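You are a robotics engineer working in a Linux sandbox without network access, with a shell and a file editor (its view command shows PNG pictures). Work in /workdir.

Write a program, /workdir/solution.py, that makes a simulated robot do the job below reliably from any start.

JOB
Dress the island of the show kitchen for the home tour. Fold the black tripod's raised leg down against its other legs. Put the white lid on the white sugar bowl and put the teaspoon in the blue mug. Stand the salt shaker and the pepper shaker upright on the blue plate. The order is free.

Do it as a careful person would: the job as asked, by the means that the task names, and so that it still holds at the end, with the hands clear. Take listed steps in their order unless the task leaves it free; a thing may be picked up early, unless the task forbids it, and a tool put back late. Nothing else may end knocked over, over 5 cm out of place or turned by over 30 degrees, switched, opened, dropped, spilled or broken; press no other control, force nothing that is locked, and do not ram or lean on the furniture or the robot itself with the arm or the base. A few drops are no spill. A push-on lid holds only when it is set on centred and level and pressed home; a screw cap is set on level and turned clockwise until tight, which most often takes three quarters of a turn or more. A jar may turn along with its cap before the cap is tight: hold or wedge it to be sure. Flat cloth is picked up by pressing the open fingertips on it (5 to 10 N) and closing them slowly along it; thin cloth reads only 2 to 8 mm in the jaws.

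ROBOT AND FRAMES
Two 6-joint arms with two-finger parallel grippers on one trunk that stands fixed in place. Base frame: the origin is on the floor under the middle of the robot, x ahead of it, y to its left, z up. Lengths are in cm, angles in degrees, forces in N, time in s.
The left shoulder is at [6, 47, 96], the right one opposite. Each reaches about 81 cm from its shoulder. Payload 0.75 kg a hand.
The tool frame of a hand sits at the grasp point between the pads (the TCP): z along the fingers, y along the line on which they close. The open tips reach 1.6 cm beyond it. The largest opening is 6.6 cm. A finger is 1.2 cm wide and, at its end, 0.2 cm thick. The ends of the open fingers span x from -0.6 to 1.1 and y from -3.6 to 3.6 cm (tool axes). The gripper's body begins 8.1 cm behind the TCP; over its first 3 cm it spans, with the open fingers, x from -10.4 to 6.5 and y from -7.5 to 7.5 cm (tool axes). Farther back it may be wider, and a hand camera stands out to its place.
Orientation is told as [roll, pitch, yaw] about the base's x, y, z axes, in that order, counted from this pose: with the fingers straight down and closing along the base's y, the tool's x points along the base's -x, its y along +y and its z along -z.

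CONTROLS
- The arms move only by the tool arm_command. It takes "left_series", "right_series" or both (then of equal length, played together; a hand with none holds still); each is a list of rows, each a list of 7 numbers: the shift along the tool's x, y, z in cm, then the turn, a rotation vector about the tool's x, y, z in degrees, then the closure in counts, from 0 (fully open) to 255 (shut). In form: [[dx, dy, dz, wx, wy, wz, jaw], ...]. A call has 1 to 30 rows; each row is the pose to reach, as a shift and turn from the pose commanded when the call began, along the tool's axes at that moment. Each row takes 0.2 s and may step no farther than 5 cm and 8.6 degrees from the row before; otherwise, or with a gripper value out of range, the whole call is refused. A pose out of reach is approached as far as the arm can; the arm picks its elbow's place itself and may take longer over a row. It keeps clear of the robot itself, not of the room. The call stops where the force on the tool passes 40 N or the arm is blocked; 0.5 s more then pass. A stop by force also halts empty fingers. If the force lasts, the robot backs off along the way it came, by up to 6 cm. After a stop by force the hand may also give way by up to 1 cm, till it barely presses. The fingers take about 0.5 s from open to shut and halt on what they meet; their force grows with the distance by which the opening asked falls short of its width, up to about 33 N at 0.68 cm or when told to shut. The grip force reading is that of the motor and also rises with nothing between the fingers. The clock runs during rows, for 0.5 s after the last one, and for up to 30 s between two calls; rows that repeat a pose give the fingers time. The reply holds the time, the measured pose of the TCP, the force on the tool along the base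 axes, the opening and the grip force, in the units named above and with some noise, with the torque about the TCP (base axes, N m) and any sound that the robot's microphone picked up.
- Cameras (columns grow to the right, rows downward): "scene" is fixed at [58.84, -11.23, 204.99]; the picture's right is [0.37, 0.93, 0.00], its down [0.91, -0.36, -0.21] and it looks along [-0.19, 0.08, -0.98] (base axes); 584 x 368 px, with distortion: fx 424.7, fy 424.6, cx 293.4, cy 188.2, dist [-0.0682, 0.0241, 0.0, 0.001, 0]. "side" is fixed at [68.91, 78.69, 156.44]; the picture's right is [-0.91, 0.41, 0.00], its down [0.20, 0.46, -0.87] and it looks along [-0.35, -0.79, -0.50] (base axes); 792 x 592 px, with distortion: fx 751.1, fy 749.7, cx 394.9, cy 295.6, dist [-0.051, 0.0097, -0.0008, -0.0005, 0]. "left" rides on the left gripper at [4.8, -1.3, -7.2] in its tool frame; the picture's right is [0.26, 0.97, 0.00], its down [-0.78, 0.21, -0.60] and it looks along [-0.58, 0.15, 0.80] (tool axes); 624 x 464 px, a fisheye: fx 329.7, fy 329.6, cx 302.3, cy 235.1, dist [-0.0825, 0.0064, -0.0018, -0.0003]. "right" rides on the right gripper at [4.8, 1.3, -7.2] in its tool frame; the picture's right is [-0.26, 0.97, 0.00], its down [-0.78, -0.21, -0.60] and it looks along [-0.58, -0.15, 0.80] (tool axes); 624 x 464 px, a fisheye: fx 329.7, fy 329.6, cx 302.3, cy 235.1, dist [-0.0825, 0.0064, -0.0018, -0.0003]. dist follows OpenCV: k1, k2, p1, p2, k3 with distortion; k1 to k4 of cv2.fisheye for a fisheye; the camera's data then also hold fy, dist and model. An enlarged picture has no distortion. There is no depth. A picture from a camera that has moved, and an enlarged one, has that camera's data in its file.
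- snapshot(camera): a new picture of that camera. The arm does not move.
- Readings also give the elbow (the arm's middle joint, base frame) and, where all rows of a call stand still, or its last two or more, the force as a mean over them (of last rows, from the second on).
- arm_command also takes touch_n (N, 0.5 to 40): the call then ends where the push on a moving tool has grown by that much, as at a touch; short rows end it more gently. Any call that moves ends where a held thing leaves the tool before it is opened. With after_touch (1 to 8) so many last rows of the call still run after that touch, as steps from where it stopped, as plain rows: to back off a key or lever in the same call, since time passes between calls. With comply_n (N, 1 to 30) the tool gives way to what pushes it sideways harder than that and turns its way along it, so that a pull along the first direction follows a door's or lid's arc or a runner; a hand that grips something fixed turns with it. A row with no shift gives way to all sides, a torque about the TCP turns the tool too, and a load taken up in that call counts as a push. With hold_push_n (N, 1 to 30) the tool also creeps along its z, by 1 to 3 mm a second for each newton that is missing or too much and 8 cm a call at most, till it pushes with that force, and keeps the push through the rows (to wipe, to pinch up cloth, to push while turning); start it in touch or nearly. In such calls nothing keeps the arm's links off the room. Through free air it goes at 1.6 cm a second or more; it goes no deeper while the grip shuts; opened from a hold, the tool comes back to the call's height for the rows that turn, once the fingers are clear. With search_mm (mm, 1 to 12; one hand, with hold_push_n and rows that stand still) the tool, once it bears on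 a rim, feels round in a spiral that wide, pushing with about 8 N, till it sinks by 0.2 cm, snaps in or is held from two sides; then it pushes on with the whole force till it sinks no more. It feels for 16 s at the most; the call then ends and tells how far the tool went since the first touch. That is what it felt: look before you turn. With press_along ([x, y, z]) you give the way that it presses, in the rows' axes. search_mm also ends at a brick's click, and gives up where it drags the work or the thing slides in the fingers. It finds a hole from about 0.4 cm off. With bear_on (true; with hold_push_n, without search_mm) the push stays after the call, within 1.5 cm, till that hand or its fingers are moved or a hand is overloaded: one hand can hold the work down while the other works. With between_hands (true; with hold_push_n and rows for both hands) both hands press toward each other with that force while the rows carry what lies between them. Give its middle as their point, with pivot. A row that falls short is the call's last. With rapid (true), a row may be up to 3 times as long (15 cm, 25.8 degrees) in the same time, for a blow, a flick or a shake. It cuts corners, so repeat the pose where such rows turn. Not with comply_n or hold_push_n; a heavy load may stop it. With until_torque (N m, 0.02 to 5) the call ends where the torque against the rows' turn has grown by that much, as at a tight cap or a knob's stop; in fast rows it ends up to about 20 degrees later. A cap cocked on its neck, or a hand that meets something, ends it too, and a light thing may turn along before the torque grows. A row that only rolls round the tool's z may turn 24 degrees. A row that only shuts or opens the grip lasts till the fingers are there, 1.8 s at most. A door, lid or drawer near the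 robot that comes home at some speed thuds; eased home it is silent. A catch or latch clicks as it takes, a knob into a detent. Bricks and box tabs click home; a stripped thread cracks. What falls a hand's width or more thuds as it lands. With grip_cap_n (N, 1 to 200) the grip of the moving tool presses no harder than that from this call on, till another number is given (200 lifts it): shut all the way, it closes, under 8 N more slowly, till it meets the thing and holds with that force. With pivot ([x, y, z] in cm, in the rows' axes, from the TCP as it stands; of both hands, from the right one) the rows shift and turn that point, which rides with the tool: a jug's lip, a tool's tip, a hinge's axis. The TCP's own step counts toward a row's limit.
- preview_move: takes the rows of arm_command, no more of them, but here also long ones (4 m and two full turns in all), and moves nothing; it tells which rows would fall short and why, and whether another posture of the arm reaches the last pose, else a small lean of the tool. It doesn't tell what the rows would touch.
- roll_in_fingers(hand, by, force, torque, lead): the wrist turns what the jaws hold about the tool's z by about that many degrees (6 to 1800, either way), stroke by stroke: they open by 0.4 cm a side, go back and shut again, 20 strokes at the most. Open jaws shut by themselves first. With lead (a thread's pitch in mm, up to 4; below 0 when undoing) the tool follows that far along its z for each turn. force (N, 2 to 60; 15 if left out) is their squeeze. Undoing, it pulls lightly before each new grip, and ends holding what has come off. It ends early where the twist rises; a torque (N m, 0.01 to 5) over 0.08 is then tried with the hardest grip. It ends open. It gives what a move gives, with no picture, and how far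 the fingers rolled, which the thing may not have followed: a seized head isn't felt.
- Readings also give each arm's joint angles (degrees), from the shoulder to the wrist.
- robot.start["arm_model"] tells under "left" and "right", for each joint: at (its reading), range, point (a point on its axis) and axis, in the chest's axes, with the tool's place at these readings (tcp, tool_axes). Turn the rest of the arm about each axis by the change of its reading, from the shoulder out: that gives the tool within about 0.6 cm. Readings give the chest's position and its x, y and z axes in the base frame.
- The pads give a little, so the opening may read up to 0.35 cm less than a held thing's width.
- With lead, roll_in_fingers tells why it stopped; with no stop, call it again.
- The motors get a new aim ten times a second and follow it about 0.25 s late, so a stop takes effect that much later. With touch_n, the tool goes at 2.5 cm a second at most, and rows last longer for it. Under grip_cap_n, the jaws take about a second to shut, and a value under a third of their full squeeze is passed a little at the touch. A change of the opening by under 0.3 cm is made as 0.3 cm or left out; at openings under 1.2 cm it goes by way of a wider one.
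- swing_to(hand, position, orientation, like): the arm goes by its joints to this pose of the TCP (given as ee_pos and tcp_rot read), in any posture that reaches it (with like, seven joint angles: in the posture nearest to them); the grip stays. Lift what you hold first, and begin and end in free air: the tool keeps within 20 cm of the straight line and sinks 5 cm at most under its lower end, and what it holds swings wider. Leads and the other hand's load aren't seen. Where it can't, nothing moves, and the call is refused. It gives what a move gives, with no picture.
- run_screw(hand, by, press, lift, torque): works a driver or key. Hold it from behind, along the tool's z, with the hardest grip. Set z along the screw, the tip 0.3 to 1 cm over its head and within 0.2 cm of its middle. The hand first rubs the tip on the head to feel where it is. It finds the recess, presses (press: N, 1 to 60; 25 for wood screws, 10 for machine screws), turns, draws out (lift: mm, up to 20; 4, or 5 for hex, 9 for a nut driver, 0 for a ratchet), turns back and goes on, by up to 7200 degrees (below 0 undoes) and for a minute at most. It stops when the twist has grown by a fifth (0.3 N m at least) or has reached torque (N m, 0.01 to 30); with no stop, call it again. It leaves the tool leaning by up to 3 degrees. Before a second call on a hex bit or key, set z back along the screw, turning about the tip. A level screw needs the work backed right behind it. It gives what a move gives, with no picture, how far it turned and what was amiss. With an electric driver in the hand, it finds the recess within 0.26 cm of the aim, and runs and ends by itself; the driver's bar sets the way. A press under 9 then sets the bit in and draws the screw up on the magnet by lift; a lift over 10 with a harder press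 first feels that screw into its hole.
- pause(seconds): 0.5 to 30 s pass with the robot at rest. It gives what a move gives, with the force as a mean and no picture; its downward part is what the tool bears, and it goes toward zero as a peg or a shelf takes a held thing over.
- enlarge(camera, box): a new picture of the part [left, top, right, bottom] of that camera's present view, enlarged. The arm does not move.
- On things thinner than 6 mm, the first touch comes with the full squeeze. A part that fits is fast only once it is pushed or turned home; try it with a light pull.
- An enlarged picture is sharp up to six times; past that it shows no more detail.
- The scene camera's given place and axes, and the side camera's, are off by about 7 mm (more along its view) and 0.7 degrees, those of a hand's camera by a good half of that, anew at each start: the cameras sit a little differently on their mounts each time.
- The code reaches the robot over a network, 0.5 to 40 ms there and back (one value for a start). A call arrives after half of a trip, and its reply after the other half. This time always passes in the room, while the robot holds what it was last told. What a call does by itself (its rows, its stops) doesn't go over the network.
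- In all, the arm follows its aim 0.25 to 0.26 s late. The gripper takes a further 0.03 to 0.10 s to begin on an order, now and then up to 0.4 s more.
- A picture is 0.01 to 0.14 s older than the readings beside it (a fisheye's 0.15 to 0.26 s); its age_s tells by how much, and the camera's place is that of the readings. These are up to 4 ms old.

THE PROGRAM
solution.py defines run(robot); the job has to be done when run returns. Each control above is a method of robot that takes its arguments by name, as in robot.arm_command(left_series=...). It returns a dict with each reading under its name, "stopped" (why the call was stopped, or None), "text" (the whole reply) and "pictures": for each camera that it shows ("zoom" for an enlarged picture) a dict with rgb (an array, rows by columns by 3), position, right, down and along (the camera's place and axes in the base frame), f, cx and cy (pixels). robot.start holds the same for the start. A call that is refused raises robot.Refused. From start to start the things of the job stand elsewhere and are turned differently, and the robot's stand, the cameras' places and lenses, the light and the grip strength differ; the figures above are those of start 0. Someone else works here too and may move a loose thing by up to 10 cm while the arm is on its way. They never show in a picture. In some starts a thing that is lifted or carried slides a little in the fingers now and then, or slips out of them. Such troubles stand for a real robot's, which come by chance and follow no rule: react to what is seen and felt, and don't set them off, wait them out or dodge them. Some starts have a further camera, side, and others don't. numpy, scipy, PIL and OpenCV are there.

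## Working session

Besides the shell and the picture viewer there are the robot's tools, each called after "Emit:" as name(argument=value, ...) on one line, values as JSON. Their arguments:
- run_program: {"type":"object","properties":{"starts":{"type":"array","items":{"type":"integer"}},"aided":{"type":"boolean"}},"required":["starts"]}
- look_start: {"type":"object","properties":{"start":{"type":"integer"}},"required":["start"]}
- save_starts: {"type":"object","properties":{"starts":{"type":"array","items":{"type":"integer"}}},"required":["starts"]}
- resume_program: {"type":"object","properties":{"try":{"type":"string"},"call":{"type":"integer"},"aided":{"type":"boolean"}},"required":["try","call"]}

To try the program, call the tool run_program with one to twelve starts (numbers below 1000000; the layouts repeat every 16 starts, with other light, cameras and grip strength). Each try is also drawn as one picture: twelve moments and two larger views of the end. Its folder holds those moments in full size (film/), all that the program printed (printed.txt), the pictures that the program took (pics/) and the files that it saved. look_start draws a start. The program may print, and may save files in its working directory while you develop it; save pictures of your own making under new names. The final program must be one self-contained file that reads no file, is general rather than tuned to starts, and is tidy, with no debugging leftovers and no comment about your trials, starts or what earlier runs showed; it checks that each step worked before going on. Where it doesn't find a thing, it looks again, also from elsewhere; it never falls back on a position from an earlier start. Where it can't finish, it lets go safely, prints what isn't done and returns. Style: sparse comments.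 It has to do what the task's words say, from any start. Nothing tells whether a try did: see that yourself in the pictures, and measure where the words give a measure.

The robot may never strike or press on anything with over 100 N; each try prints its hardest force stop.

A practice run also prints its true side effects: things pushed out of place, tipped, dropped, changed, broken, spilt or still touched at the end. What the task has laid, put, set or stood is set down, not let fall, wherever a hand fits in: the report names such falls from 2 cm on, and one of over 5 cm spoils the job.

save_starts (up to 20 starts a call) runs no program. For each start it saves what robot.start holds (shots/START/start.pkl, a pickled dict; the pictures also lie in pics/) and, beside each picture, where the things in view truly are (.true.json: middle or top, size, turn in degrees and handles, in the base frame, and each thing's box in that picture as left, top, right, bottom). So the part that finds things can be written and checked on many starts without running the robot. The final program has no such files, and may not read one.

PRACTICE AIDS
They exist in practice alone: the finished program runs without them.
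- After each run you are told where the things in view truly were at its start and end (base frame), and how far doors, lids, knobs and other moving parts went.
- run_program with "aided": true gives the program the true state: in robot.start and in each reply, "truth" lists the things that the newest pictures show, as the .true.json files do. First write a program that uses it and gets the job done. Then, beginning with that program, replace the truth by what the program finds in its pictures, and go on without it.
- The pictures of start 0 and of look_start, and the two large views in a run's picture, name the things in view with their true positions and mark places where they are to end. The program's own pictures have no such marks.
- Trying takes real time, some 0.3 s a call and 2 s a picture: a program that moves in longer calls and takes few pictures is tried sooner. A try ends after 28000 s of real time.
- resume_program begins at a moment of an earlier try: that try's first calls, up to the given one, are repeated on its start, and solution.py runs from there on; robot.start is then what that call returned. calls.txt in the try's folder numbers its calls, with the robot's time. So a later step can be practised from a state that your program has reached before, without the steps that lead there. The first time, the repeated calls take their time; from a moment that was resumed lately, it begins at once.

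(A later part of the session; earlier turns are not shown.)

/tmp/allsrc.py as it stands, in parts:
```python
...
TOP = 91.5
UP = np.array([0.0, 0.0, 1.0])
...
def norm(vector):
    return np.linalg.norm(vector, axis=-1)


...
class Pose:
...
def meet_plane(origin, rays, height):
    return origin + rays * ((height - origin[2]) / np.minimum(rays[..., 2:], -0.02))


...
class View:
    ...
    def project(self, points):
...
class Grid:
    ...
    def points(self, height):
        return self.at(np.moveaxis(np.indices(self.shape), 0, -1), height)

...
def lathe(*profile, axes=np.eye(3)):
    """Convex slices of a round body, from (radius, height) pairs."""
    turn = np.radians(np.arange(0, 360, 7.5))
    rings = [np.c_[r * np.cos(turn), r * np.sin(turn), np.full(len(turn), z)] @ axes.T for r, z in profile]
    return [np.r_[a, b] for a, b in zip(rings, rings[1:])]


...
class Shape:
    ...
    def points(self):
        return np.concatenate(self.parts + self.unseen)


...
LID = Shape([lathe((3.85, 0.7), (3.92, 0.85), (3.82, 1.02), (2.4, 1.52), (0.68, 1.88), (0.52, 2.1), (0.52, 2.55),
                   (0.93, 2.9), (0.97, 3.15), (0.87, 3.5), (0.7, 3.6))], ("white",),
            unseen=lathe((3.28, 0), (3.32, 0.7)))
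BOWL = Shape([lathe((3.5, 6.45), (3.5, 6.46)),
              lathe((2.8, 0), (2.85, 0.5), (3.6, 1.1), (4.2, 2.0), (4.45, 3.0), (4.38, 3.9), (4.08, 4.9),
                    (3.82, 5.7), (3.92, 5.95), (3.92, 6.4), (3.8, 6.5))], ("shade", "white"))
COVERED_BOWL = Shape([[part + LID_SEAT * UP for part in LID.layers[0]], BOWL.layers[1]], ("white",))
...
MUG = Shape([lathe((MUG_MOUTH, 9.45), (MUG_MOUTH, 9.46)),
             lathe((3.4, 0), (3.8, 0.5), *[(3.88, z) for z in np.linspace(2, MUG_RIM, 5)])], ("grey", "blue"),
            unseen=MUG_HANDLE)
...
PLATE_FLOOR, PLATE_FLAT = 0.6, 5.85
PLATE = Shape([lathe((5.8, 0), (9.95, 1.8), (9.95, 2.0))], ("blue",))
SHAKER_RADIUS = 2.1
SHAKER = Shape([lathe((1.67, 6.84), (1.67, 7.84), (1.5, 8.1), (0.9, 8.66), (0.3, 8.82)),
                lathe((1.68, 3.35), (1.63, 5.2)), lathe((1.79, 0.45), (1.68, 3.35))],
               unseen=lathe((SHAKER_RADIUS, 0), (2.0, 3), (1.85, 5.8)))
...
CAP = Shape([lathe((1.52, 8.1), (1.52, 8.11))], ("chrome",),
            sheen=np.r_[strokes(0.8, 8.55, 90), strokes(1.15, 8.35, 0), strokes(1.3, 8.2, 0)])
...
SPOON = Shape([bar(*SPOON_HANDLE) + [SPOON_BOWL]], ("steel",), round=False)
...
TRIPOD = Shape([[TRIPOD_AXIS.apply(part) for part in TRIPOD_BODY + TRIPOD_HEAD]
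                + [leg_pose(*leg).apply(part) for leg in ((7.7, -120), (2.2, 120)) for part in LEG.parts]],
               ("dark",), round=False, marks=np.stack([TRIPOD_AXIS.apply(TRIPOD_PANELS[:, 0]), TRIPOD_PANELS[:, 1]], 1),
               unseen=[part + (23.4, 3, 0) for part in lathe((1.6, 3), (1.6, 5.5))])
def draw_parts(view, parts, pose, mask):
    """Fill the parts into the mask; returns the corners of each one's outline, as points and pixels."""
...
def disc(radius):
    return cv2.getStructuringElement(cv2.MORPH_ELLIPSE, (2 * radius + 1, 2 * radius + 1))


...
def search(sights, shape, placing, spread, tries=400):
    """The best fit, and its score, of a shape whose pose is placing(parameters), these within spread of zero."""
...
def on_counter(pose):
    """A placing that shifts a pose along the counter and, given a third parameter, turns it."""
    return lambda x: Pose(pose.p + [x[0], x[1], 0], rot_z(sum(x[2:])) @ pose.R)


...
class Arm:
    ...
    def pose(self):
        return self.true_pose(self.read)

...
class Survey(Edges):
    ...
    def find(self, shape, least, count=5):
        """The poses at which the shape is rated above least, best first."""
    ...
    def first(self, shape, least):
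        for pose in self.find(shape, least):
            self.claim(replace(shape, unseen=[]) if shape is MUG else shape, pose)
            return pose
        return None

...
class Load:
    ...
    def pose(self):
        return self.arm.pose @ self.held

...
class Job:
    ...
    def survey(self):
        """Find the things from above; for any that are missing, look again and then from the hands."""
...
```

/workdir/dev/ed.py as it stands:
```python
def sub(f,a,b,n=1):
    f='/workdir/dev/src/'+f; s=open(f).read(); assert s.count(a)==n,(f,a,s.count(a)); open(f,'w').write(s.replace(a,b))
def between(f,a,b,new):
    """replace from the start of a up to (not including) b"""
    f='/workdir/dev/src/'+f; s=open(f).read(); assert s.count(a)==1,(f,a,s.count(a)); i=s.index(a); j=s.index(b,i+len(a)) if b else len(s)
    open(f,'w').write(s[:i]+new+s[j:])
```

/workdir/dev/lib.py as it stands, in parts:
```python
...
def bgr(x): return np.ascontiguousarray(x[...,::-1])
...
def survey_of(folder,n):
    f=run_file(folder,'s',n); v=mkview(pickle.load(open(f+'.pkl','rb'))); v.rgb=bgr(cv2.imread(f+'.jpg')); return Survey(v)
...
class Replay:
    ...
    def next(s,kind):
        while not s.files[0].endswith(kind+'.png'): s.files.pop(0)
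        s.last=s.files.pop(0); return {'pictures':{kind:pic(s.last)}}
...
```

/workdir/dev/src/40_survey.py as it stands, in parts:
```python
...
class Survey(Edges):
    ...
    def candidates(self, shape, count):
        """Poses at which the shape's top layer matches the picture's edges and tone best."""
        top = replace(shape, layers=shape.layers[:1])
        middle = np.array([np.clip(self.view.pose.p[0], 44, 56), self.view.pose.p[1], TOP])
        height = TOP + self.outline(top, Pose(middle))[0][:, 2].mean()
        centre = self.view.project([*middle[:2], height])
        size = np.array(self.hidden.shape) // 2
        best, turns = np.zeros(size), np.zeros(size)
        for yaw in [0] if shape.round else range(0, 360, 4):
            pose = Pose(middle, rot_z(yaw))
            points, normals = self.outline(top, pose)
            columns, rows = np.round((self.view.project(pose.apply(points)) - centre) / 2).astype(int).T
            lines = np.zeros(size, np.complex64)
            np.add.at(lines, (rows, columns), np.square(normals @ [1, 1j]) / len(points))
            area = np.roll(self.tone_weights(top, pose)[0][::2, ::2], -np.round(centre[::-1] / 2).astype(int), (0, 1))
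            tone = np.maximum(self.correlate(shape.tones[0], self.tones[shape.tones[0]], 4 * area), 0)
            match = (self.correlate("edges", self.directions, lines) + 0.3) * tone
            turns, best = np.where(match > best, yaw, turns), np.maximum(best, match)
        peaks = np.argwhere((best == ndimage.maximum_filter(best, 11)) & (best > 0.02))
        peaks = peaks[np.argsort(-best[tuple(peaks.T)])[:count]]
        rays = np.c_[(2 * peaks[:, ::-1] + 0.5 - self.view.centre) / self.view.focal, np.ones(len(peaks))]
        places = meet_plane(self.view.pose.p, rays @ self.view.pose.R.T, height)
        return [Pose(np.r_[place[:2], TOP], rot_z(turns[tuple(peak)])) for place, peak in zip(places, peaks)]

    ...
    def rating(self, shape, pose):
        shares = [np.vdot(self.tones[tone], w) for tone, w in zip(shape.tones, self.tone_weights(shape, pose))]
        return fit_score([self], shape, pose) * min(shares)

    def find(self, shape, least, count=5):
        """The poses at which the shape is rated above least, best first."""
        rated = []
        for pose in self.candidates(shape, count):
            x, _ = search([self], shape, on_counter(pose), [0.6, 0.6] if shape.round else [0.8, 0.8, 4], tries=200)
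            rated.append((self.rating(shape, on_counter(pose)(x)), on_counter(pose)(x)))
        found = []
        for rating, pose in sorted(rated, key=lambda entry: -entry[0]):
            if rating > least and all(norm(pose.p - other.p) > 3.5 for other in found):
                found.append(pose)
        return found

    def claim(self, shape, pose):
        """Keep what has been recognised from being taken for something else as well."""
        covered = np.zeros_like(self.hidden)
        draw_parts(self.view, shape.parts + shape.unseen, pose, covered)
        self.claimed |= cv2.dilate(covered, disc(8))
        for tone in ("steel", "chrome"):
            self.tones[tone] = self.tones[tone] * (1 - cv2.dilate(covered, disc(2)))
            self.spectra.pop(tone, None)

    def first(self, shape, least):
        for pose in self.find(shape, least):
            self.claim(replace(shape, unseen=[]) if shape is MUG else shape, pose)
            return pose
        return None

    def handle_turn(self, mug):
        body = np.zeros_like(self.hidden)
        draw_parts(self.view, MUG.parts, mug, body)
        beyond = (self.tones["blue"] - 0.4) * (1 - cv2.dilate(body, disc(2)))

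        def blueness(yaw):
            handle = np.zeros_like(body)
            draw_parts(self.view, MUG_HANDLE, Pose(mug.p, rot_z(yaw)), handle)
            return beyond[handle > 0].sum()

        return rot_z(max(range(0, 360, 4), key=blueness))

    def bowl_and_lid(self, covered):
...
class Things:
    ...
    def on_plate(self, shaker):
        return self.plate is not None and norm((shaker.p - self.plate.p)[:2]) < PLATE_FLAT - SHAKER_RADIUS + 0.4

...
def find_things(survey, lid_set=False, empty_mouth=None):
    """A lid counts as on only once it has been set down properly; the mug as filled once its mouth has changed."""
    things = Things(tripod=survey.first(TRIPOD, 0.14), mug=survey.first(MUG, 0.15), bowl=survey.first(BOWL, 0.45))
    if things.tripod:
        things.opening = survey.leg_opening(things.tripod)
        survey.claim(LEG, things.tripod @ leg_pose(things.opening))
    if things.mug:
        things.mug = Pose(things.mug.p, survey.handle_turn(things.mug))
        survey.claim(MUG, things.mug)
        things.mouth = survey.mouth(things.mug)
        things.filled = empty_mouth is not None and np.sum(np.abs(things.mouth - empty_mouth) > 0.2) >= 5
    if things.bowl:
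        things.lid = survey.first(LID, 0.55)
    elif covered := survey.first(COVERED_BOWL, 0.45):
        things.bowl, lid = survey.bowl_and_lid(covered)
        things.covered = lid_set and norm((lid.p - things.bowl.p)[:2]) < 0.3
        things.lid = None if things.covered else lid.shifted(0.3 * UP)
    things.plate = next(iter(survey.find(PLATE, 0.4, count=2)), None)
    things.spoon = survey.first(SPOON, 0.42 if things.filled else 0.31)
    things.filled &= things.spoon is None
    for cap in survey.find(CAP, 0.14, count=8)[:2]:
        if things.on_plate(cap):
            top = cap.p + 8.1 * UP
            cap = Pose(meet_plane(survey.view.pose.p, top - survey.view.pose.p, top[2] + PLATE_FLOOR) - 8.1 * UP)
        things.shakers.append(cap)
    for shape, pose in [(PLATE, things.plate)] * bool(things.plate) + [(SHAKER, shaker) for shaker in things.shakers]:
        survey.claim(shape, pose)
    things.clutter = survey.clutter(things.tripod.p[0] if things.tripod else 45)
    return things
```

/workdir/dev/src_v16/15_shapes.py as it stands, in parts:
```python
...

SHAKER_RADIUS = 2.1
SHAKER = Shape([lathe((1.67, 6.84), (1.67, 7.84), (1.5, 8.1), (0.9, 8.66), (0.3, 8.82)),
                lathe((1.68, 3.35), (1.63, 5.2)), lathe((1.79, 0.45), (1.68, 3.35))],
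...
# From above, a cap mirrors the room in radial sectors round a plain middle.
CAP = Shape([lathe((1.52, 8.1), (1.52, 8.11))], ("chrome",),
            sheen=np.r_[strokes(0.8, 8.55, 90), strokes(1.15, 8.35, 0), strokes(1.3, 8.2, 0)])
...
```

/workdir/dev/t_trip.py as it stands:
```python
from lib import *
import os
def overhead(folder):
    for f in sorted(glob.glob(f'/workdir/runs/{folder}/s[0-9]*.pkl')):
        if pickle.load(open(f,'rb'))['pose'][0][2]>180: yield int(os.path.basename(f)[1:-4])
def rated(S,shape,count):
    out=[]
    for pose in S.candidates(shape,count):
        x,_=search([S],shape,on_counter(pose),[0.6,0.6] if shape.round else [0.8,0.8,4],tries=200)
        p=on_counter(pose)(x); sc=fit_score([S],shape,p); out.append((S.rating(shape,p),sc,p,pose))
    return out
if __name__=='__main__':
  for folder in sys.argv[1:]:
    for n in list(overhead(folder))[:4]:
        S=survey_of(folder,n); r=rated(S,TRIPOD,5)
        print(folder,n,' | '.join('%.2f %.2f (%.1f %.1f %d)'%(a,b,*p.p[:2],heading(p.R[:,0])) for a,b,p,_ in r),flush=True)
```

View /tmp/a.png

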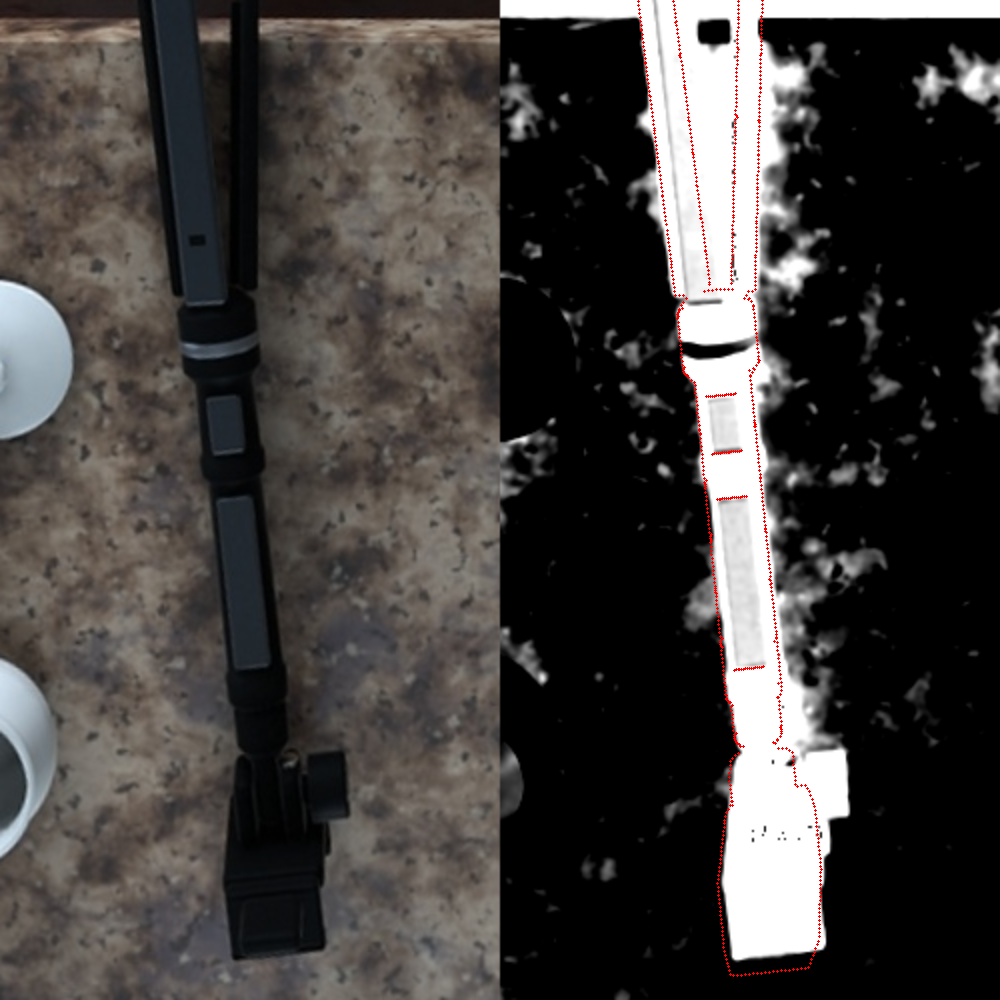

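```bash
cd /workdir/dev; cat > t_cap.py <<'E'
from t_trip import *
ims=[]
for folder,n,c in (('017_start31',79,(55.2,29.7)),('017_start31',113,(56.2,29.9)),('017_start38',64,(54.2,32.9)),('017_start38',86,(54.2,32.9))):
    S=survey_of(folder,n)
    r=rated(S,CAP,8); print(folder,n,' | '.join('%.2f %.2f (%.1f %.1f)'%(a,b,*p.p[:2]) for a,b,p,_ in r))
    u,v=S.view.project([*c,TOP+3]).astype(int); sl=np.s_[v-120:v+120,u-120:u+150]
    g=lambda t:cv2.cvtColor((np.clip(t[sl],0,1)*255).astype(np.uint8),8)
    ims.append(np.hstack([(255*(bgr(S.view.rgb)[sl]/255)**.7).astype(np.uint8),g(S.tones['blue']),g(S.tones['steel']),g(S.tones['chrome'])]))
cv2.imwrite('/tmp/a.png',cv2.resize(np.vstack(ims),None,fx=1.3,fy=1.3))
E
python t_cap.py
```

```text
017_start31 79 0.25 0.35 (32.2 30.6) | 0.14 0.29 (57.0 32.2) | 0.02 0.11 (29.0 28.2) | 0.07 0.20 (69.8 -69.1) | 0.03 0.12 (39.3 -35.2) | 0.01 0.07 (51.4 -28.0) | 0.04 0.15 (57.8 -63.9) | 0.05 0.20 (57.3 -68.3)
017_start31 113 0.18 0.33 (57.7 32.4) | 0.18 0.35 (61.6 30.1) | 0.06 0.22 (55.2 31.5) | 0.06 0.20 (69.6 -68.7) | 0.03 0.13 (52.8 -28.1) | 0.04 0.13 (57.9 -63.7) | 0.03 0.11 (39.3 -35.2) | 0.03 0.13 (50.7 -54.2)
017_start38 64 0.22 0.40 (31.5 26.1) | 0.16 0.33 (54.6 36.0) | 0.06 0.14 (29.6 24.5) | 0.02 0.10 (45.4 -45.0) | 0.06 0.16 (67.7 -69.3) | 0.03 0.10 (54.0 -39.4) | 0.03 0.14 (42.8 -39.1) | 0.05 0.21 (50.7 33.9)
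017_start38 86 0.23 0.36 (53.1 30.5) | 0.17 0.34 (54.6 36.0) | 0.03 0.09 (45.9 -43.8) | 0.06 0.14 (67.7 -69.2) | 0.02 0.13 (49.9 28.2) | 0.05 0.19 (50.9 29.2) | 0.03 0.09 (54.0 -39.4) | 0.04 0.14 (42.8 -39.1)
```

View /tmp/a.png

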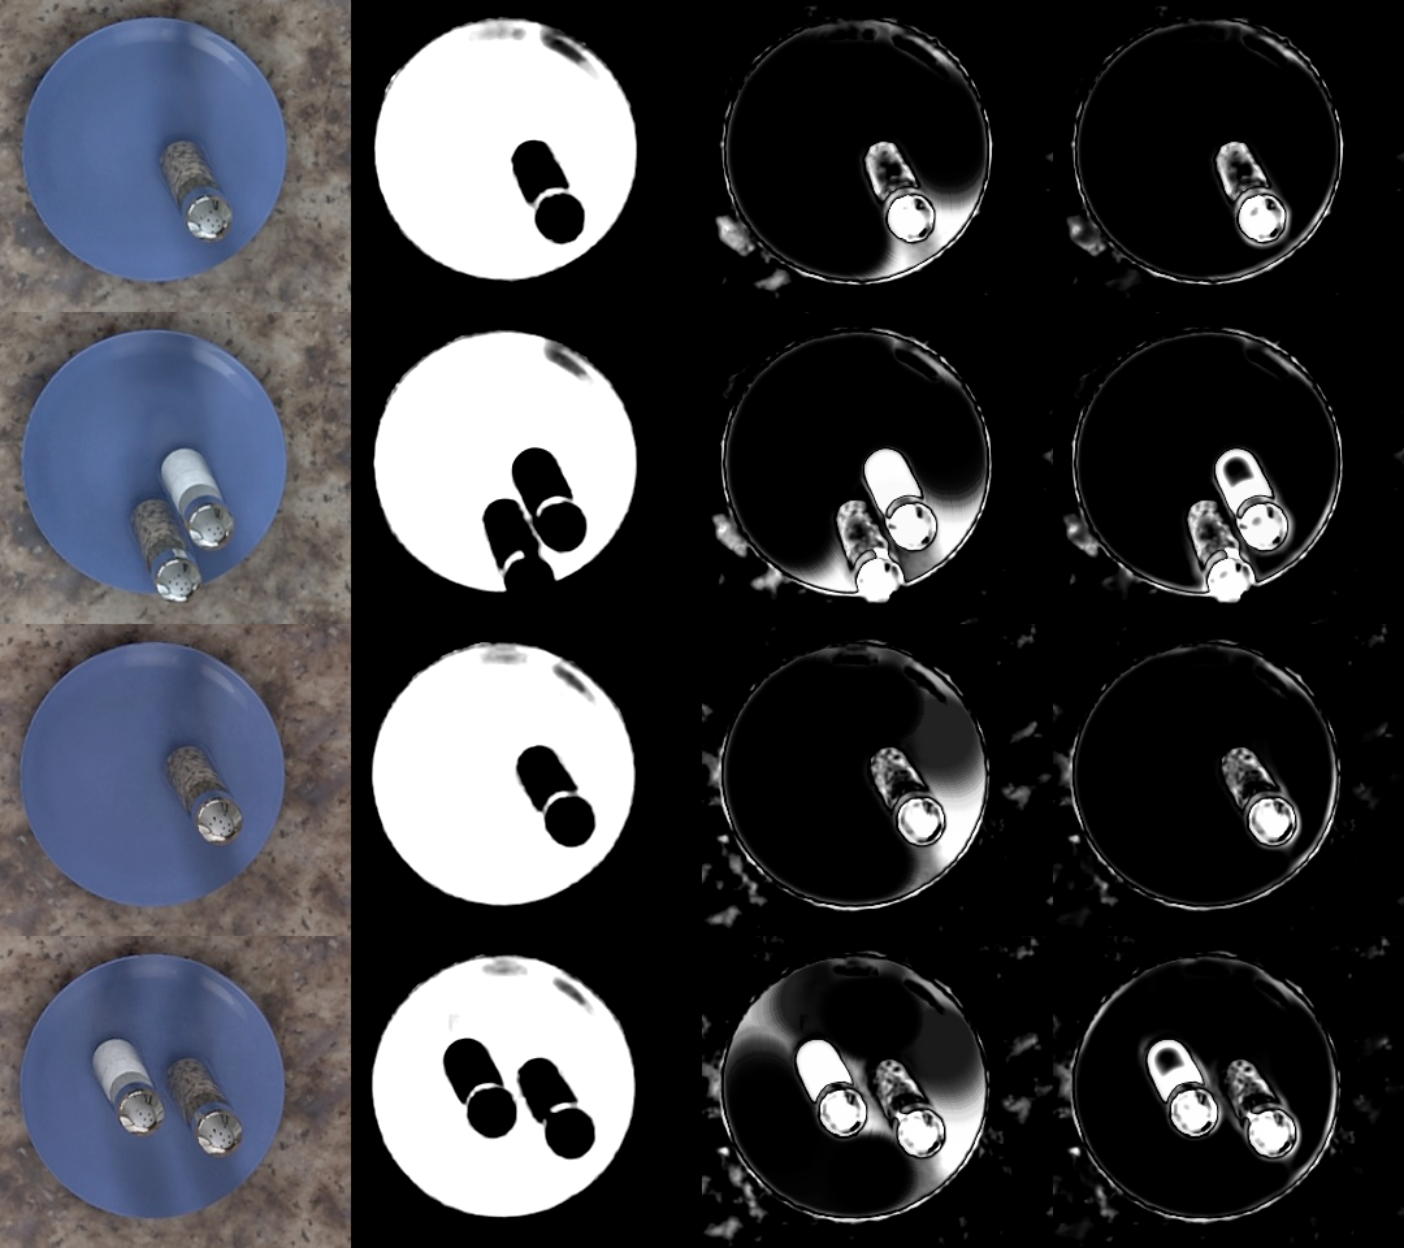

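```bash
cd /workdir/dev; cat > t_cap2.py <<'E'
from t_trip import *
def distinct(r,key):
    out=[]
    for e in sorted(r,key=key,reverse=True):
        if all(norm(e[2].p-o[2].p)>3.5 for o in out): out.append(e)
    return out
res=[]
runs=sorted(os.path.basename(f) for f in glob.glob('/workdir/runs/01[3-7]_*'))[int(sys.argv[1])::2]
for folder in runs:
    log=open(f'/workdir/runs/{folder}/log.txt').read() if os.path.exists(f'/workdir/runs/{folder}/log.txt') else ''
    seen=set()
    for n in overhead(folder):
        line=[l for l in log.split('\n') if f'SURVEY #{n} ' in l]
        if not line: continue
        d=eval(line[0].split(f'#{n} ')[1]); key=str(np.round(d['shakers']).tolist())
        if key in seen: continue
        seen.add(key)
        S=survey_of(folder,n)
        # claim what was found
        mug=S.first(MUG,0.15); S.first(BOWL,0.45) and S.first(LID,.55) or S.first(COVERED_BOWL,.45)
        plate=next(iter(S.find(PLATE,0.4,count=2)),None)
        if d['spoon']: S.first(SPOON,0.31)
        r0=distinct(rated(S,CAP,8),lambda e:e[0])
        if plate:
            m=np.zeros_like(S.hidden); draw_parts(S.view,PLATE.parts,plate,m); m=cv2.dilate(m,disc(3))
            S.tones['chrome']=S.tones['chrome']*(1-m*S.tones['blue']); S.spectra.pop('chrome',None)
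        r1=distinct(rated(S,CAP,8),lambda e:e[0])
        out=[]
        for a,b,p,_ in r1[:5]:
            on=plate is not None and norm((p.p-plate.p)[:2])<7
            q=p
            if on:
                top=p.p+8.1*UP; q=Pose(meet_plane(S.view.pose.p,top-S.view.pose.p,top[2]+PLATE_FLOOR)-8.1*UP)
            out.append((a,b,search([S],SHAKER,on_counter(q),[.3,.3],tries=100)[1],on,p.p))
        res.append((folder,n,[e[0] for e in r0[:3]],out))
        print(folder,n,np.array([e[0] for e in r0[:3]]),' | '.join('%.2f %.2f %.2f %s'%(a,b,c,'P' if on else '-') for a,b,c,on,p in out[:4]),flush=True)
pickle.dump(res,open(f'/tmp/cap2_{sys.argv[1]}.pkl','wb'))
E
(OMP_NUM_THREADS=1 python t_cap2.py 0 > /tmp/c0.txt 2>&1 &  OMP_NUM_THREADS=1 python t_cap2.py 1 > /tmp/c1.txt 2>&1; wait); sort /tmp/c0.txt /tmp/c1.txt
```

```text
013_start16 1 [0.35 0.29 0.07] 0.35 0.45 0.61 - | 0.29 0.48 0.68 - | 0.07 0.20 0.08 - | 0.06 0.17 0.18 -
013_start16 61 [0.39 0.28 0.08] 0.44 0.48 0.75 P | 0.28 0.50 0.65 - | 0.08 0.23 0.06 - | 0.04 0.18 0.17 -
013_start16 74 [0.39 0.26 0.07] 0.44 0.48 0.75 P | 0.26 0.50 0.72 - | 0.07 0.21 0.05 - | 0.05 0.18 0.13 -
013_start16 93 [0.44 0.35 0.08] 0.48 0.54 0.86 P | 0.43 0.47 0.77 P | 0.08 0.21 0.07 - | 0.06 0.19 0.13 -
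013_start24 1 [0.34 0.2  0.07] 0.34 0.46 0.51 - | 0.20 0.46 0.73 - | 0.07 0.19 0.44 - | 0.05 0.12 0.21 -
013_start24 111 [0.3  0.23 0.07] 0.36 0.43 0.65 P | 0.29 0.38 0.75 P | 0.07 0.22 0.44 - | 0.05 0.20 0.03 -
013_start24 92 [0.3  0.2  0.07] 0.35 0.43 0.65 P | 0.20 0.45 0.76 - | 0.07 0.20 0.44 - | 0.05 0.12 0.22 -
014_start17 1 [0.35 0.21 0.07] 0.35 0.43 0.46 - | 0.21 0.30 0.65 - | 0.07 0.15 0.23 - | 0.04 0.13 0.25 -
014_start17 68 [0.22 0.21 0.09] 0.29 0.32 0.66 P | 0.21 0.31 0.66 - | 0.10 0.22 0.27 P | 0.07 0.16 0.26 -
014_start17 87 [0.21 0.2  0.1 ] 0.29 0.34 0.83 P | 0.28 0.34 0.67 P | 0.11 0.23 0.26 P | 0.07 0.16 0.26 -
014_start18 1 [0.35 0.26 0.06] 0.35 0.45 0.48 - | 0.26 0.47 0.67 - | 0.06 0.20 0.34 - | 0.06 0.14 0.11 -
014_start18 114 [0.26 0.19 0.07] 0.27 0.30 0.70 P | 0.26 0.47 0.68 - | 0.07 0.15 0.03 - | 0.05 0.17 0.12 -
014_start18 133 [0.31 0.19 0.07] 0.34 0.39 0.72 P | 0.28 0.31 0.67 P | 0.07 0.14 0.02 - | 0.05 0.17 0.13 -
014_start19 1 [0.38 0.2  0.07] 0.38 0.43 0.54 - | 0.20 0.35 0.66 - | 0.07 0.19 0.27 - | 0.07 0.18 0.35 -
014_start19 54 [0.28 0.19 0.07] 0.35 0.41 0.71 P | 0.19 0.35 0.66 - | 0.07 0.17 0.36 - | 0.06 0.18 0.28 -
014_start19 73 [0.39 0.29 0.07] 0.42 0.50 0.83 P | 0.35 0.42 0.67 P | 0.07 0.18 0.36 - | 0.06 0.20 0.30 -
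014_start20 1 [0.35 0.21 0.11] 0.35 0.45 0.66 - | 0.21 0.36 0.69 - | 0.11 0.27 0.38 - | 0.08 0.18 0.18 -
014_start20 73 [0.34 0.18 0.1 ] 0.40 0.47 0.72 P | 0.18 0.36 0.68 - | 0.10 0.26 0.39 - | 0.06 0.17 0.16 -
014_start20 92 [0.39 0.34 0.1 ] 0.40 0.47 0.72 P | 0.40 0.45 0.81 P | 0.10 0.27 0.39 - | 0.06 0.19 0.14 -
014_start21 1 [0.4  0.28 0.08] 0.40 0.46 0.68 - | 0.28 0.39 0.66 - | 0.08 0.21 0.35 - | 0.08 0.20 0.41 -
014_start21 66 [0.38 0.27 0.07] 0.43 0.47 0.74 P | 0.27 0.40 0.66 - | 0.07 0.20 0.37 - | 0.07 0.16 0.12 -
014_start21 85 [0.43 0.37 0.07] 0.47 0.53 0.84 P | 0.44 0.47 0.76 P | 0.07 0.20 0.39 - | 0.05 0.14 0.06 -
014_start22 1 [0.31 0.29 0.06] 0.31 0.38 0.68 - | 0.29 0.52 0.69 - | 0.06 0.17 0.28 - | 0.04 0.12 0.21 -
014_start22 65 [0.29 0.27 0.06] 0.33 0.41 0.67 P | 0.27 0.49 0.67 - | 0.06 0.19 0.06 - | 0.06 0.15 0.31 -
014_start22 84 [0.27 0.27 0.07] 0.32 0.42 0.67 P | 0.30 0.45 0.79 P | 0.07 0.17 0.09 - | 0.06 0.24 0.29 -
014_start23 1 [0.41 0.33 0.07] 0.41 0.50 0.78 - | 0.33 0.51 0.69 - | 0.07 0.15 0.16 - | 0.05 0.11 0.23 -
014_start23 53 [0.41 0.32 0.06] 0.44 0.48 0.72 P | 0.32 0.51 0.72 - | 0.06 0.14 0.15 - | 0.04 0.13 0.14 -
014_start23 72 [0.38 0.36 0.07] 0.44 0.48 0.68 P | 0.43 0.51 0.79 P | 0.07 0.16 0.16 - | 0.05 0.14 0.12 -
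014_start25 1 [0.38 0.26 0.06] 0.38 0.45 0.65 - | 0.26 0.45 0.69 - | 0.06 0.17 0.21 - | 0.06 0.13 0.25 -
014_start25 124 [0.38 0.32 0.06] 0.38 0.47 0.65 - | 0.33 0.47 0.78 P | 0.06 0.14 0.09 - | 0.06 0.14 0.26 -
014_start25 145 [0.35 0.29 0.07] 0.40 0.45 0.72 P | 0.33 0.47 0.79 P | 0.07 0.15 0.10 - | 0.06 0.14 0.24 -
014_start26 1 [0.39 0.29 0.05] 0.39 0.48 0.64 - | 0.29 0.47 0.62 - | 0.05 0.14 0.11 - | 0.05 0.12 0.33 -
014_start26 76 [0.37 0.24 0.05] 0.37 0.48 0.64 - | 0.31 0.39 0.84 P | 0.05 0.13 0.32 - | 0.05 0.15 0.10 -
014_start26 95 [0.34 0.26 0.05] 0.37 0.41 0.71 P | 0.33 0.41 0.82 P | 0.05 0.23 0.20 - | 0.05 0.14 0.11 -
014_start27 1 [0.35 0.19 0.07] 0.35 0.42 0.62 - | 0.19 0.36 0.70 - | 0.07 0.18 0.22 - | 0.07 0.14 0.28 -
014_start27 61 [0.37 0.32 0.07] 0.39 0.47 0.80 P | 0.37 0.46 0.62 - | 0.07 0.18 0.21 - | 0.05 0.19 0.18 -
014_start27 80 [0.39 0.33 0.07] 0.44 0.47 0.77 P | 0.40 0.48 0.79 P | 0.07 0.18 0.21 - | 0.05 0.18 0.18 -
014_start28 1 [0.23 0.2  0.05] 0.23 0.34 0.53 - | 0.20 0.28 0.63 - | 0.05 0.17 0.09 - | 0.05 0.15 0.19 -
014_start28 23 [0.24 0.21 0.06] 0.24 0.34 0.51 - | 0.21 0.28 0.64 - | 0.06 0.22 0.13 - | 0.05 0.15 0.18 -
014_start28 49 [0.21 0.15 0.07] 0.32 0.36 0.66 P | 0.21 0.29 0.66 - | 0.07 0.17 0.22 - | 0.06 0.17 0.05 -
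014_start28 68 [0.2  0.16 0.07] 0.27 0.34 0.60 P | 0.27 0.31 0.80 P | 0.07 0.14 0.22 - | 0.04 0.13 0.06 -
014_start29 1 [0.43 0.28 0.08] 0.43 0.49 0.64 - | 0.28 0.46 0.71 - | 0.08 0.18 0.39 - | 0.07 0.19 0.14 -
014_start29 75 [0.38 0.27 0.08] 0.44 0.47 0.75 P | 0.27 0.47 0.71 - | 0.08 0.19 0.39 - | 0.06 0.17 0.28 -
014_start29 94 [0.37 0.34 0.08] 0.44 0.49 0.76 P | 0.42 0.52 0.88 P | 0.08 0.19 0.40 - | 0.05 0.15 0.16 -
016_start1 1 [0.28 0.22 0.04] 0.28 0.39 0.48 - | 0.22 0.32 0.70 - | 0.04 0.17 0.03 - | 0.03 0.12 -0.02 -
016_start1 108 [0.22 0.21 0.06] 0.30 0.35 0.68 P | 0.22 0.32 0.70 - | 0.06 0.16 0.05 - | 0.04 0.16 0.28 P
016_start1 127 [0.18 0.18 0.06] 0.27 0.33 0.67 P | 0.26 0.32 0.81 P | 0.05 0.16 0.04 - | 0.05 0.21 0.26 P
016_start14 1 [0.29 0.23 0.09] 0.29 0.38 0.44 - | 0.23 0.33 0.53 - | 0.09 0.19 0.15 - | 0.06 0.21 0.10 -
016_start14 103 [0.33 0.3  0.07] 0.40 0.46 0.69 P | 0.34 0.46 0.76 P | 0.07 0.22 0.24 - | 0.06 0.20 0.11 -
016_start14 84 [0.38 0.23 0.1 ] 0.40 0.47 0.72 P | 0.23 0.33 0.54 - | 0.10 0.21 0.13 - | 0.05 0.16 0.18 -
016_start4 1 [0.41 0.24 0.08] 0.41 0.51 0.75 - | 0.24 0.41 0.67 - | 0.08 0.18 0.14 - | 0.06 0.14 0.27 -
016_start4 107 [0.43 0.22 0.06] 0.45 0.50 0.76 P | 0.22 0.41 0.67 - | 0.06 0.18 0.08 - | 0.06 0.21 0.14 -
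016_start4 128 [0.38 0.34 0.06] 0.47 0.51 0.70 P | 0.39 0.46 0.82 P | 0.06 0.18 0.07 - | 0.05 0.18 0.11 -
016_start6 1 [0.37 0.25 0.05] 0.37 0.48 0.71 - | 0.25 0.43 0.69 - | 0.05 0.12 0.14 - | 0.05 0.12 0.16 -
016_start6 116 [0.35 0.29 0.04] 0.35 0.47 0.75 - | 0.30 0.45 0.82 P | 0.04 0.16 0.08 - | 0.04 0.14 0.17 -
016_start6 135 [0.29 0.25 0.05] 0.35 0.42 0.72 P | 0.30 0.44 0.82 P | 0.05 0.16 0.07 - | 0.05 0.12 0.14 -
017_start30 1 [0.33 0.27 0.04] 0.33 0.43 0.55 - | 0.27 0.36 0.69 - | 0.04 0.15 0.24 - | 0.03 0.13 0.14 -
017_start30 61 [0.27 0.26 0.06] 0.29 0.42 0.67 P | 0.27 0.36 0.71 - | 0.06 0.21 0.35 P | 0.05 0.15 0.12 -
017_start30 80 [0.21 0.18 0.06] 0.26 0.40 0.66 P | 0.25 0.36 0.80 P | 0.07 0.21 0.36 P | 0.05 0.14 0.12 -
017_start31 1 [0.28 0.25 0.06] 0.28 0.35 0.61 - | 0.25 0.35 0.69 - | 0.06 0.19 0.01 - | 0.04 0.13 0.24 -
017_start31 113 [0.18 0.18 0.06] 0.26 0.34 0.86 P | 0.25 0.35 0.62 P | 0.06 0.20 0.00 - | 0.04 0.13 0.18 -
017_start31 79 [0.25 0.14 0.07] 0.25 0.35 0.73 - | 0.23 0.29 0.70 P | 0.07 0.20 -0.00 - | 0.05 0.21 0.23 P
017_start32 1 [0.28 0.17 0.09] 0.28 0.39 0.61 - | 0.17 0.33 0.62 - | 0.09 0.22 0.08 - | 0.04 0.16 0.21 -
017_start32 61 [0.26 0.18 0.09] 0.33 0.44 0.71 P | 0.18 0.35 0.61 - | 0.09 0.22 0.08 - | 0.04 0.19 0.29 -
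017_start32 74 [0.26 0.17 0.09] 0.34 0.45 0.73 P | 0.17 0.46 0.62 - | 0.09 0.22 0.08 - | 0.05 0.21 0.24 -
017_start32 93 [0.36 0.26 0.09] 0.38 0.50 0.85 P | 0.32 0.43 0.69 P | 0.09 0.21 0.08 - | 0.05 0.18 0.09 -
017_start33 1 [0.39 0.2  0.07] 0.39 0.47 0.59 - | 0.20 0.37 0.78 - | 0.07 0.19 0.09 - | 0.06 0.12 0.28 -
017_start33 61 [0.33 0.19 0.07] 0.35 0.40 0.72 P | 0.19 0.37 0.78 - | 0.07 0.19 0.13 - | 0.06 0.13 0.19 -
017_start33 80 [0.29 0.29 0.07] 0.34 0.39 0.68 P | 0.34 0.41 0.83 P | 0.07 0.19 0.10 - | 0.06 0.13 0.23 -
017_start34 1 [0.37 0.27 0.07] 0.37 0.44 0.49 - | 0.27 0.43 0.62 - | 0.07 0.17 -0.04 - | 0.06 0.16 0.32 -
017_start34 117 [0.3  0.2  0.07] 0.34 0.37 0.81 P | 0.27 0.30 0.64 P | 0.07 0.16 -0.05 - | 0.04 0.18 0.07 -
017_start34 98 [0.26 0.2  0.07] 0.28 0.31 0.70 P | 0.26 0.43 0.64 - | 0.07 0.17 -0.05 - | 0.04 0.18 0.08 -
017_start35 1 [0.32 0.19 0.07] 0.32 0.39 0.58 - | 0.19 0.36 0.63 - | 0.07 0.16 0.31 - | 0.07 0.15 0.15 -
017_start35 68 [0.27 0.18 0.08] 0.35 0.43 0.68 P | 0.18 0.35 0.65 - | 0.08 0.16 0.32 - | 0.06 0.17 0.12 -
017_start35 87 [0.35 0.26 0.08] 0.39 0.48 0.79 P | 0.34 0.43 0.62 P | 0.08 0.17 0.32 - | 0.07 0.16 0.20 -
017_start36 1 [0.37 0.21 0.09] 0.37 0.48 0.64 - | 0.21 0.36 0.70 - | 0.09 0.27 0.42 - | 0.06 0.13 0.11 -
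017_start36 63 [0.38 0.19 0.09] 0.44 0.51 0.74 P | 0.19 0.35 0.69 - | 0.09 0.27 0.42 - | 0.06 0.12 0.13 -
017_start36 84 [0.46 0.37 0.08] 0.48 0.53 0.81 P | 0.45 0.51 0.75 P | 0.08 0.27 0.42 - | 0.06 0.13 0.12 -
017_start37 1 [0.39 0.19 0.07] 0.39 0.45 0.59 - | 0.19 0.32 0.55 - | 0.07 0.23 0.04 - | 0.07 0.21 0.20 -
017_start37 61 [0.47 0.18 0.07] 0.50 0.54 0.72 P | 0.18 0.33 0.55 - | 0.07 0.21 0.20 - | 0.05 0.17 0.13 -
017_start37 80 [0.47 0.46 0.07] 0.50 0.55 0.78 P | 0.49 0.54 0.85 P | 0.07 0.21 0.18 - | 0.05 0.19 0.16 -
017_start38 1 [0.27 0.19 0.06] 0.27 0.48 0.47 - | 0.19 0.41 0.73 - | 0.06 0.15 0.18 - | 0.05 0.10 0.24 -
017_start38 64 [0.22 0.16 0.06] 0.23 0.33 0.71 P | 0.22 0.40 0.74 - | 0.06 0.16 0.19 - | 0.05 0.21 0.23 P
017_start38 86 [0.23 0.17 0.06] 0.29 0.36 0.81 P | 0.25 0.34 0.70 P | 0.06 0.14 0.18 - | 0.05 0.19 0.23 P
017_start39 1 [0.46 0.3  0.04] 0.46 0.56 0.54 - | 0.30 0.58 0.72 - | 0.04 0.16 0.18 - | 0.03 0.10 0.19 -
017_start39 61 [0.46 0.23 0.05] 0.46 0.56 0.53 - | 0.30 0.38 0.81 P | 0.05 0.13 0.25 - | 0.03 0.15 0.17 -
017_start39 80 [0.35 0.25 0.05] 0.40 0.43 0.65 P | 0.33 0.40 0.80 P | 0.05 0.18 0.21 - | 0.04 0.15 0.15 -
017_start40 1 [0.43 0.27 0.06] 0.43 0.52 0.65 - | 0.27 0.43 0.65 - | 0.06 0.17 0.31 - | 0.06 0.19 0.19 -
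017_start40 68 [0.43 0.26 0.06] 0.48 0.53 0.73 P | 0.26 0.43 0.64 - | 0.06 0.17 0.30 - | 0.05 0.14 0.08 -
017_start40 87 [0.4  0.38 0.06] 0.46 0.53 0.85 P | 0.45 0.49 0.76 P | 0.06 0.17 0.30 - | 0.05 0.18 0.20 -
017_start41 1 [0.37 0.26 0.07] 0.37 0.43 0.57 - | 0.26 0.38 0.68 - | 0.07 0.16 0.11 - | 0.06 0.18 0.29 -
017_start41 61 [0.38 0.33 0.07] 0.38 0.43 0.58 - | 0.35 0.49 0.80 P | 0.07 0.17 0.12 - | 0.06 0.18 0.23 -
017_start41 80 [0.32 0.27 0.07] 0.36 0.40 0.73 P | 0.32 0.46 0.79 P | 0.07 0.16 0.13 - | 0.06 0.19 0.51 -
```

```bash
cd /workdir/dev; cat > /tmp/e.py <<'E'
import sys; sys.path.insert(0,'/workdir/dev')
from ed import *
f='40_survey'
sub(f,'''        for yaw in [0] if shape.round else range(0, 360, 4):
''','''        for yaw in [0] if shape.round else range(0, 360, 2 if np.ptp(shape.points[:, 0]) > 20 else 4):
''')
sub(f,'ndimage.maximum_filter(best, 11)','ndimage.maximum_filter(best, 15)')
sub(f,'''    def find(self, shape, least, count=5):''','''    def find(self, shape, least, count=8):''')
sub(f,'''    def claim(self, shape, pose):
        """Keep what has been recognised from being taken for something else as well."""
        covered = np.zeros_like(self.hidden)
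        draw_parts(self.view, shape.parts + shape.unseen, pose, covered)
        self.claimed |= cv2.dilate(covered, disc(8))
        for tone in ("steel", "chrome"):
            self.tones[tone] = self.tones[tone] * (1 - cv2.dilate(covered, disc(2)))
            self.spectra.pop(tone, None)

    def first(self, shape, least):
        for pose in self.find(shape, least):
            self.claim(replace(shape, unseen=[]) if shape is MUG else shape, pose)
            return pose
        return None
''','''    def claim(self, shape, pose):
        """Keep what has been recognised from being taken for something else; of the plate, only the blue."""
        covered = np.zeros_like(self.hidden)
        draw_parts(self.view, shape.parts + shape.unseen, pose, covered)
        self.claimed |= cv2.dilate(covered, disc(8))
        taken = cv2.dilate(covered, disc(2)) * (self.tones["blue"] if shape is PLATE else 1)
        for tone in ("steel", "chrome"):
            self.tones[tone] = self.tones[tone] * (1 - taken)
            self.spectra.pop(tone, None)

    def first(self, shape, least):
        for pose in self.find(shape, least):
            self.claim(replace(shape, unseen=[]) if shape is MUG else shape, pose)
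            return pose
        return None

    def shakers(self, plate):
        """The two best fits of a cap with a shaker's body under it."""
        rated, camera = [], self.view.pose.p
        for cap in self.find(CAP, 0.08):
            foot, top = cap, cap.p + CAP_HEIGHT * UP
            if plate and norm((cap.p - plate.p)[:2]) < PLATE_FLAT + SHAKER_RADIUS:
                foot = Pose(meet_plane(camera, top - camera, top[2] + PLATE_FLOOR) - CAP_HEIGHT * UP)
            body = search([self], SHAKER, on_counter(foot), [0.3, 0.3], tries=100)[1]
            rated.append((self.rating(CAP, cap) * body, foot))
        return [foot for rating, foot in sorted(rated, key=lambda entry: -entry[0])[:2] if rating > 0.065]
''')
between(f,'''    things.plate = next(iter(survey.find(PLATE''','''    things.clutter = survey''','''    things.plate = survey.first(PLATE, 0.4)
    things.spoon = survey.first(SPOON, 0.42 if things.filled else 0.31)
    things.filled &= things.spoon is None
    things.shakers = survey.shakers(things.plate)
    for shaker in things.shakers:
        survey.claim(SHAKER, shaker)
''')
sub(f,'norm((shaker.p - self.plate.p)[:2]) < PLATE_FLAT - SHAKER_RADIUS + 0.4','norm((shaker.p - self.plate.p)[:2]) < PLATE_FLAT - SHAKER_RADIUS / 2')
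sub(f,'survey.first(TRIPOD, 0.14)','survey.first(TRIPOD, 0.17)')
sub('15_shapes','SHAKER_RADIUS = 2.1\n','SHAKER_RADIUS, CAP_HEIGHT = 2.1, 8.1\n')
sub('15_shapes','lathe((1.52, 8.1), (1.52, 8.11))','lathe((1.52, CAP_HEIGHT), (1.52, CAP_HEIGHT + 0.01))')
E
cat ed.py; python /tmp/e.py; sed -n '/^def find_things/,$p' src/40_survey.py
```

```text
def sub(f,a,b,n=1):
    f='/workdir/dev/src/'+f; s=open(f).read(); assert s.count(a)==n,(f,a,s.count(a)); open(f,'w').write(s.replace(a,b))
def between(f,a,b,new):
    """replace from the start of a up to (not including) b"""
    f='/workdir/dev/src/'+f; s=open(f).read(); assert s.count(a)==1,(f,a,s.count(a)); i=s.index(a); j=s.index(b,i+len(a)) if b else len(s)
    open(f,'w').write(s[:i]+new+s[j:])
def find_things(survey, lid_set=False, empty_mouth=None):
    """A lid counts as on only once it has been set down properly; the mug as filled once its mouth has changed."""
    things = Things(tripod=survey.first(TRIPOD, 0.14), mug=survey.first(MUG, 0.15), bowl=survey.first(BOWL, 0.45))
    if things.tripod:
        things.opening = survey.leg_opening(things.tripod)
        survey.claim(LEG, things.tripod @ leg_pose(things.opening))
    if things.mug:
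        things.mug = Pose(things.mug.p, survey.handle_turn(things.mug))
        survey.claim(MUG, things.mug)
        things.mouth = survey.mouth(things.mug)
        things.filled = empty_mouth is not None and np.sum(np.abs(things.mouth - empty_mouth) > 0.2) >= 5
    if things.bowl:
        things.lid = survey.first(LID, 0.55)
    elif covered := survey.first(COVERED_BOWL, 0.45):
        things.bowl, lid = survey.bowl_and_lid(covered)
        things.covered = lid_set and norm((lid.p - things.bowl.p)[:2]) < 0.3
        things.lid = None if things.covered else lid.shifted(0.3 * UP)
    things.plate = next(iter(survey.find(PLATE, 0.4, count=2)), None)
    things.spoon = survey.first(SPOON, 0.42 if things.filled else 0.31)
    things.filled &= things.spoon is None
    for cap in survey.find(CAP, 0.14, count=8)[:2]:
        if things.on_plate(cap):
            top = cap.p + 8.1 * UP
            cap = Pose(meet_plane(survey.view.pose.p, top - survey.view.pose.p, top[2] + PLATE_FLOOR) - 8.1 * UP)
        things.shakers.append(cap)
    for shape, pose in [(PLATE, things.plate)] * bool(things.plate) + [(SHAKER, shaker) for shaker in things.shakers]:
        survey.claim(shape, pose)
    things.clutter = survey.clutter(things.tripod.p[0] if things.tripod else 45)
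    return thingsTraceback (most recent call last):
  File "/tmp/e.py", line 4, in <module>
    sub(f,'''        for yaw in [0] if shape.round else range(0, 360, 4):
    ~~~^^^^^^^^^^^^^^^^^^^^^^^^^^^^^^^^^^^^^^^^^^^^^^^^^^^^^^^^^^^^^^^^^^
    ''','''        for yaw in [0] if shape.round else range(0, 360, 2 if np.ptp(shape.points[:, 0]) > 20 else 4):
    ^^^^^^^^^^^^^^^^^^^^^^^^^^^^^^^^^^^^^^^^^^^^^^^^^^^^^^^^^^^^^^^^^^^^^^^^^^^^^^^^^^^^^^^^^^^^^^^^^^^^^^^^^^^^^
    ''')
    ^^^^
  File "/workdir/dev/ed.py", line 2, in sub
    f='/workdir/dev/src/'+f; s=open(f).read(); assert s.count(a)==n,(f,a,s.count(a)); open(f,'w').write(s.replace(a,b))
                               ~~~~^^^
FileNotFoundError: [Errno 2] No such file or directory: '/workdir/dev/src/40_survey'
```

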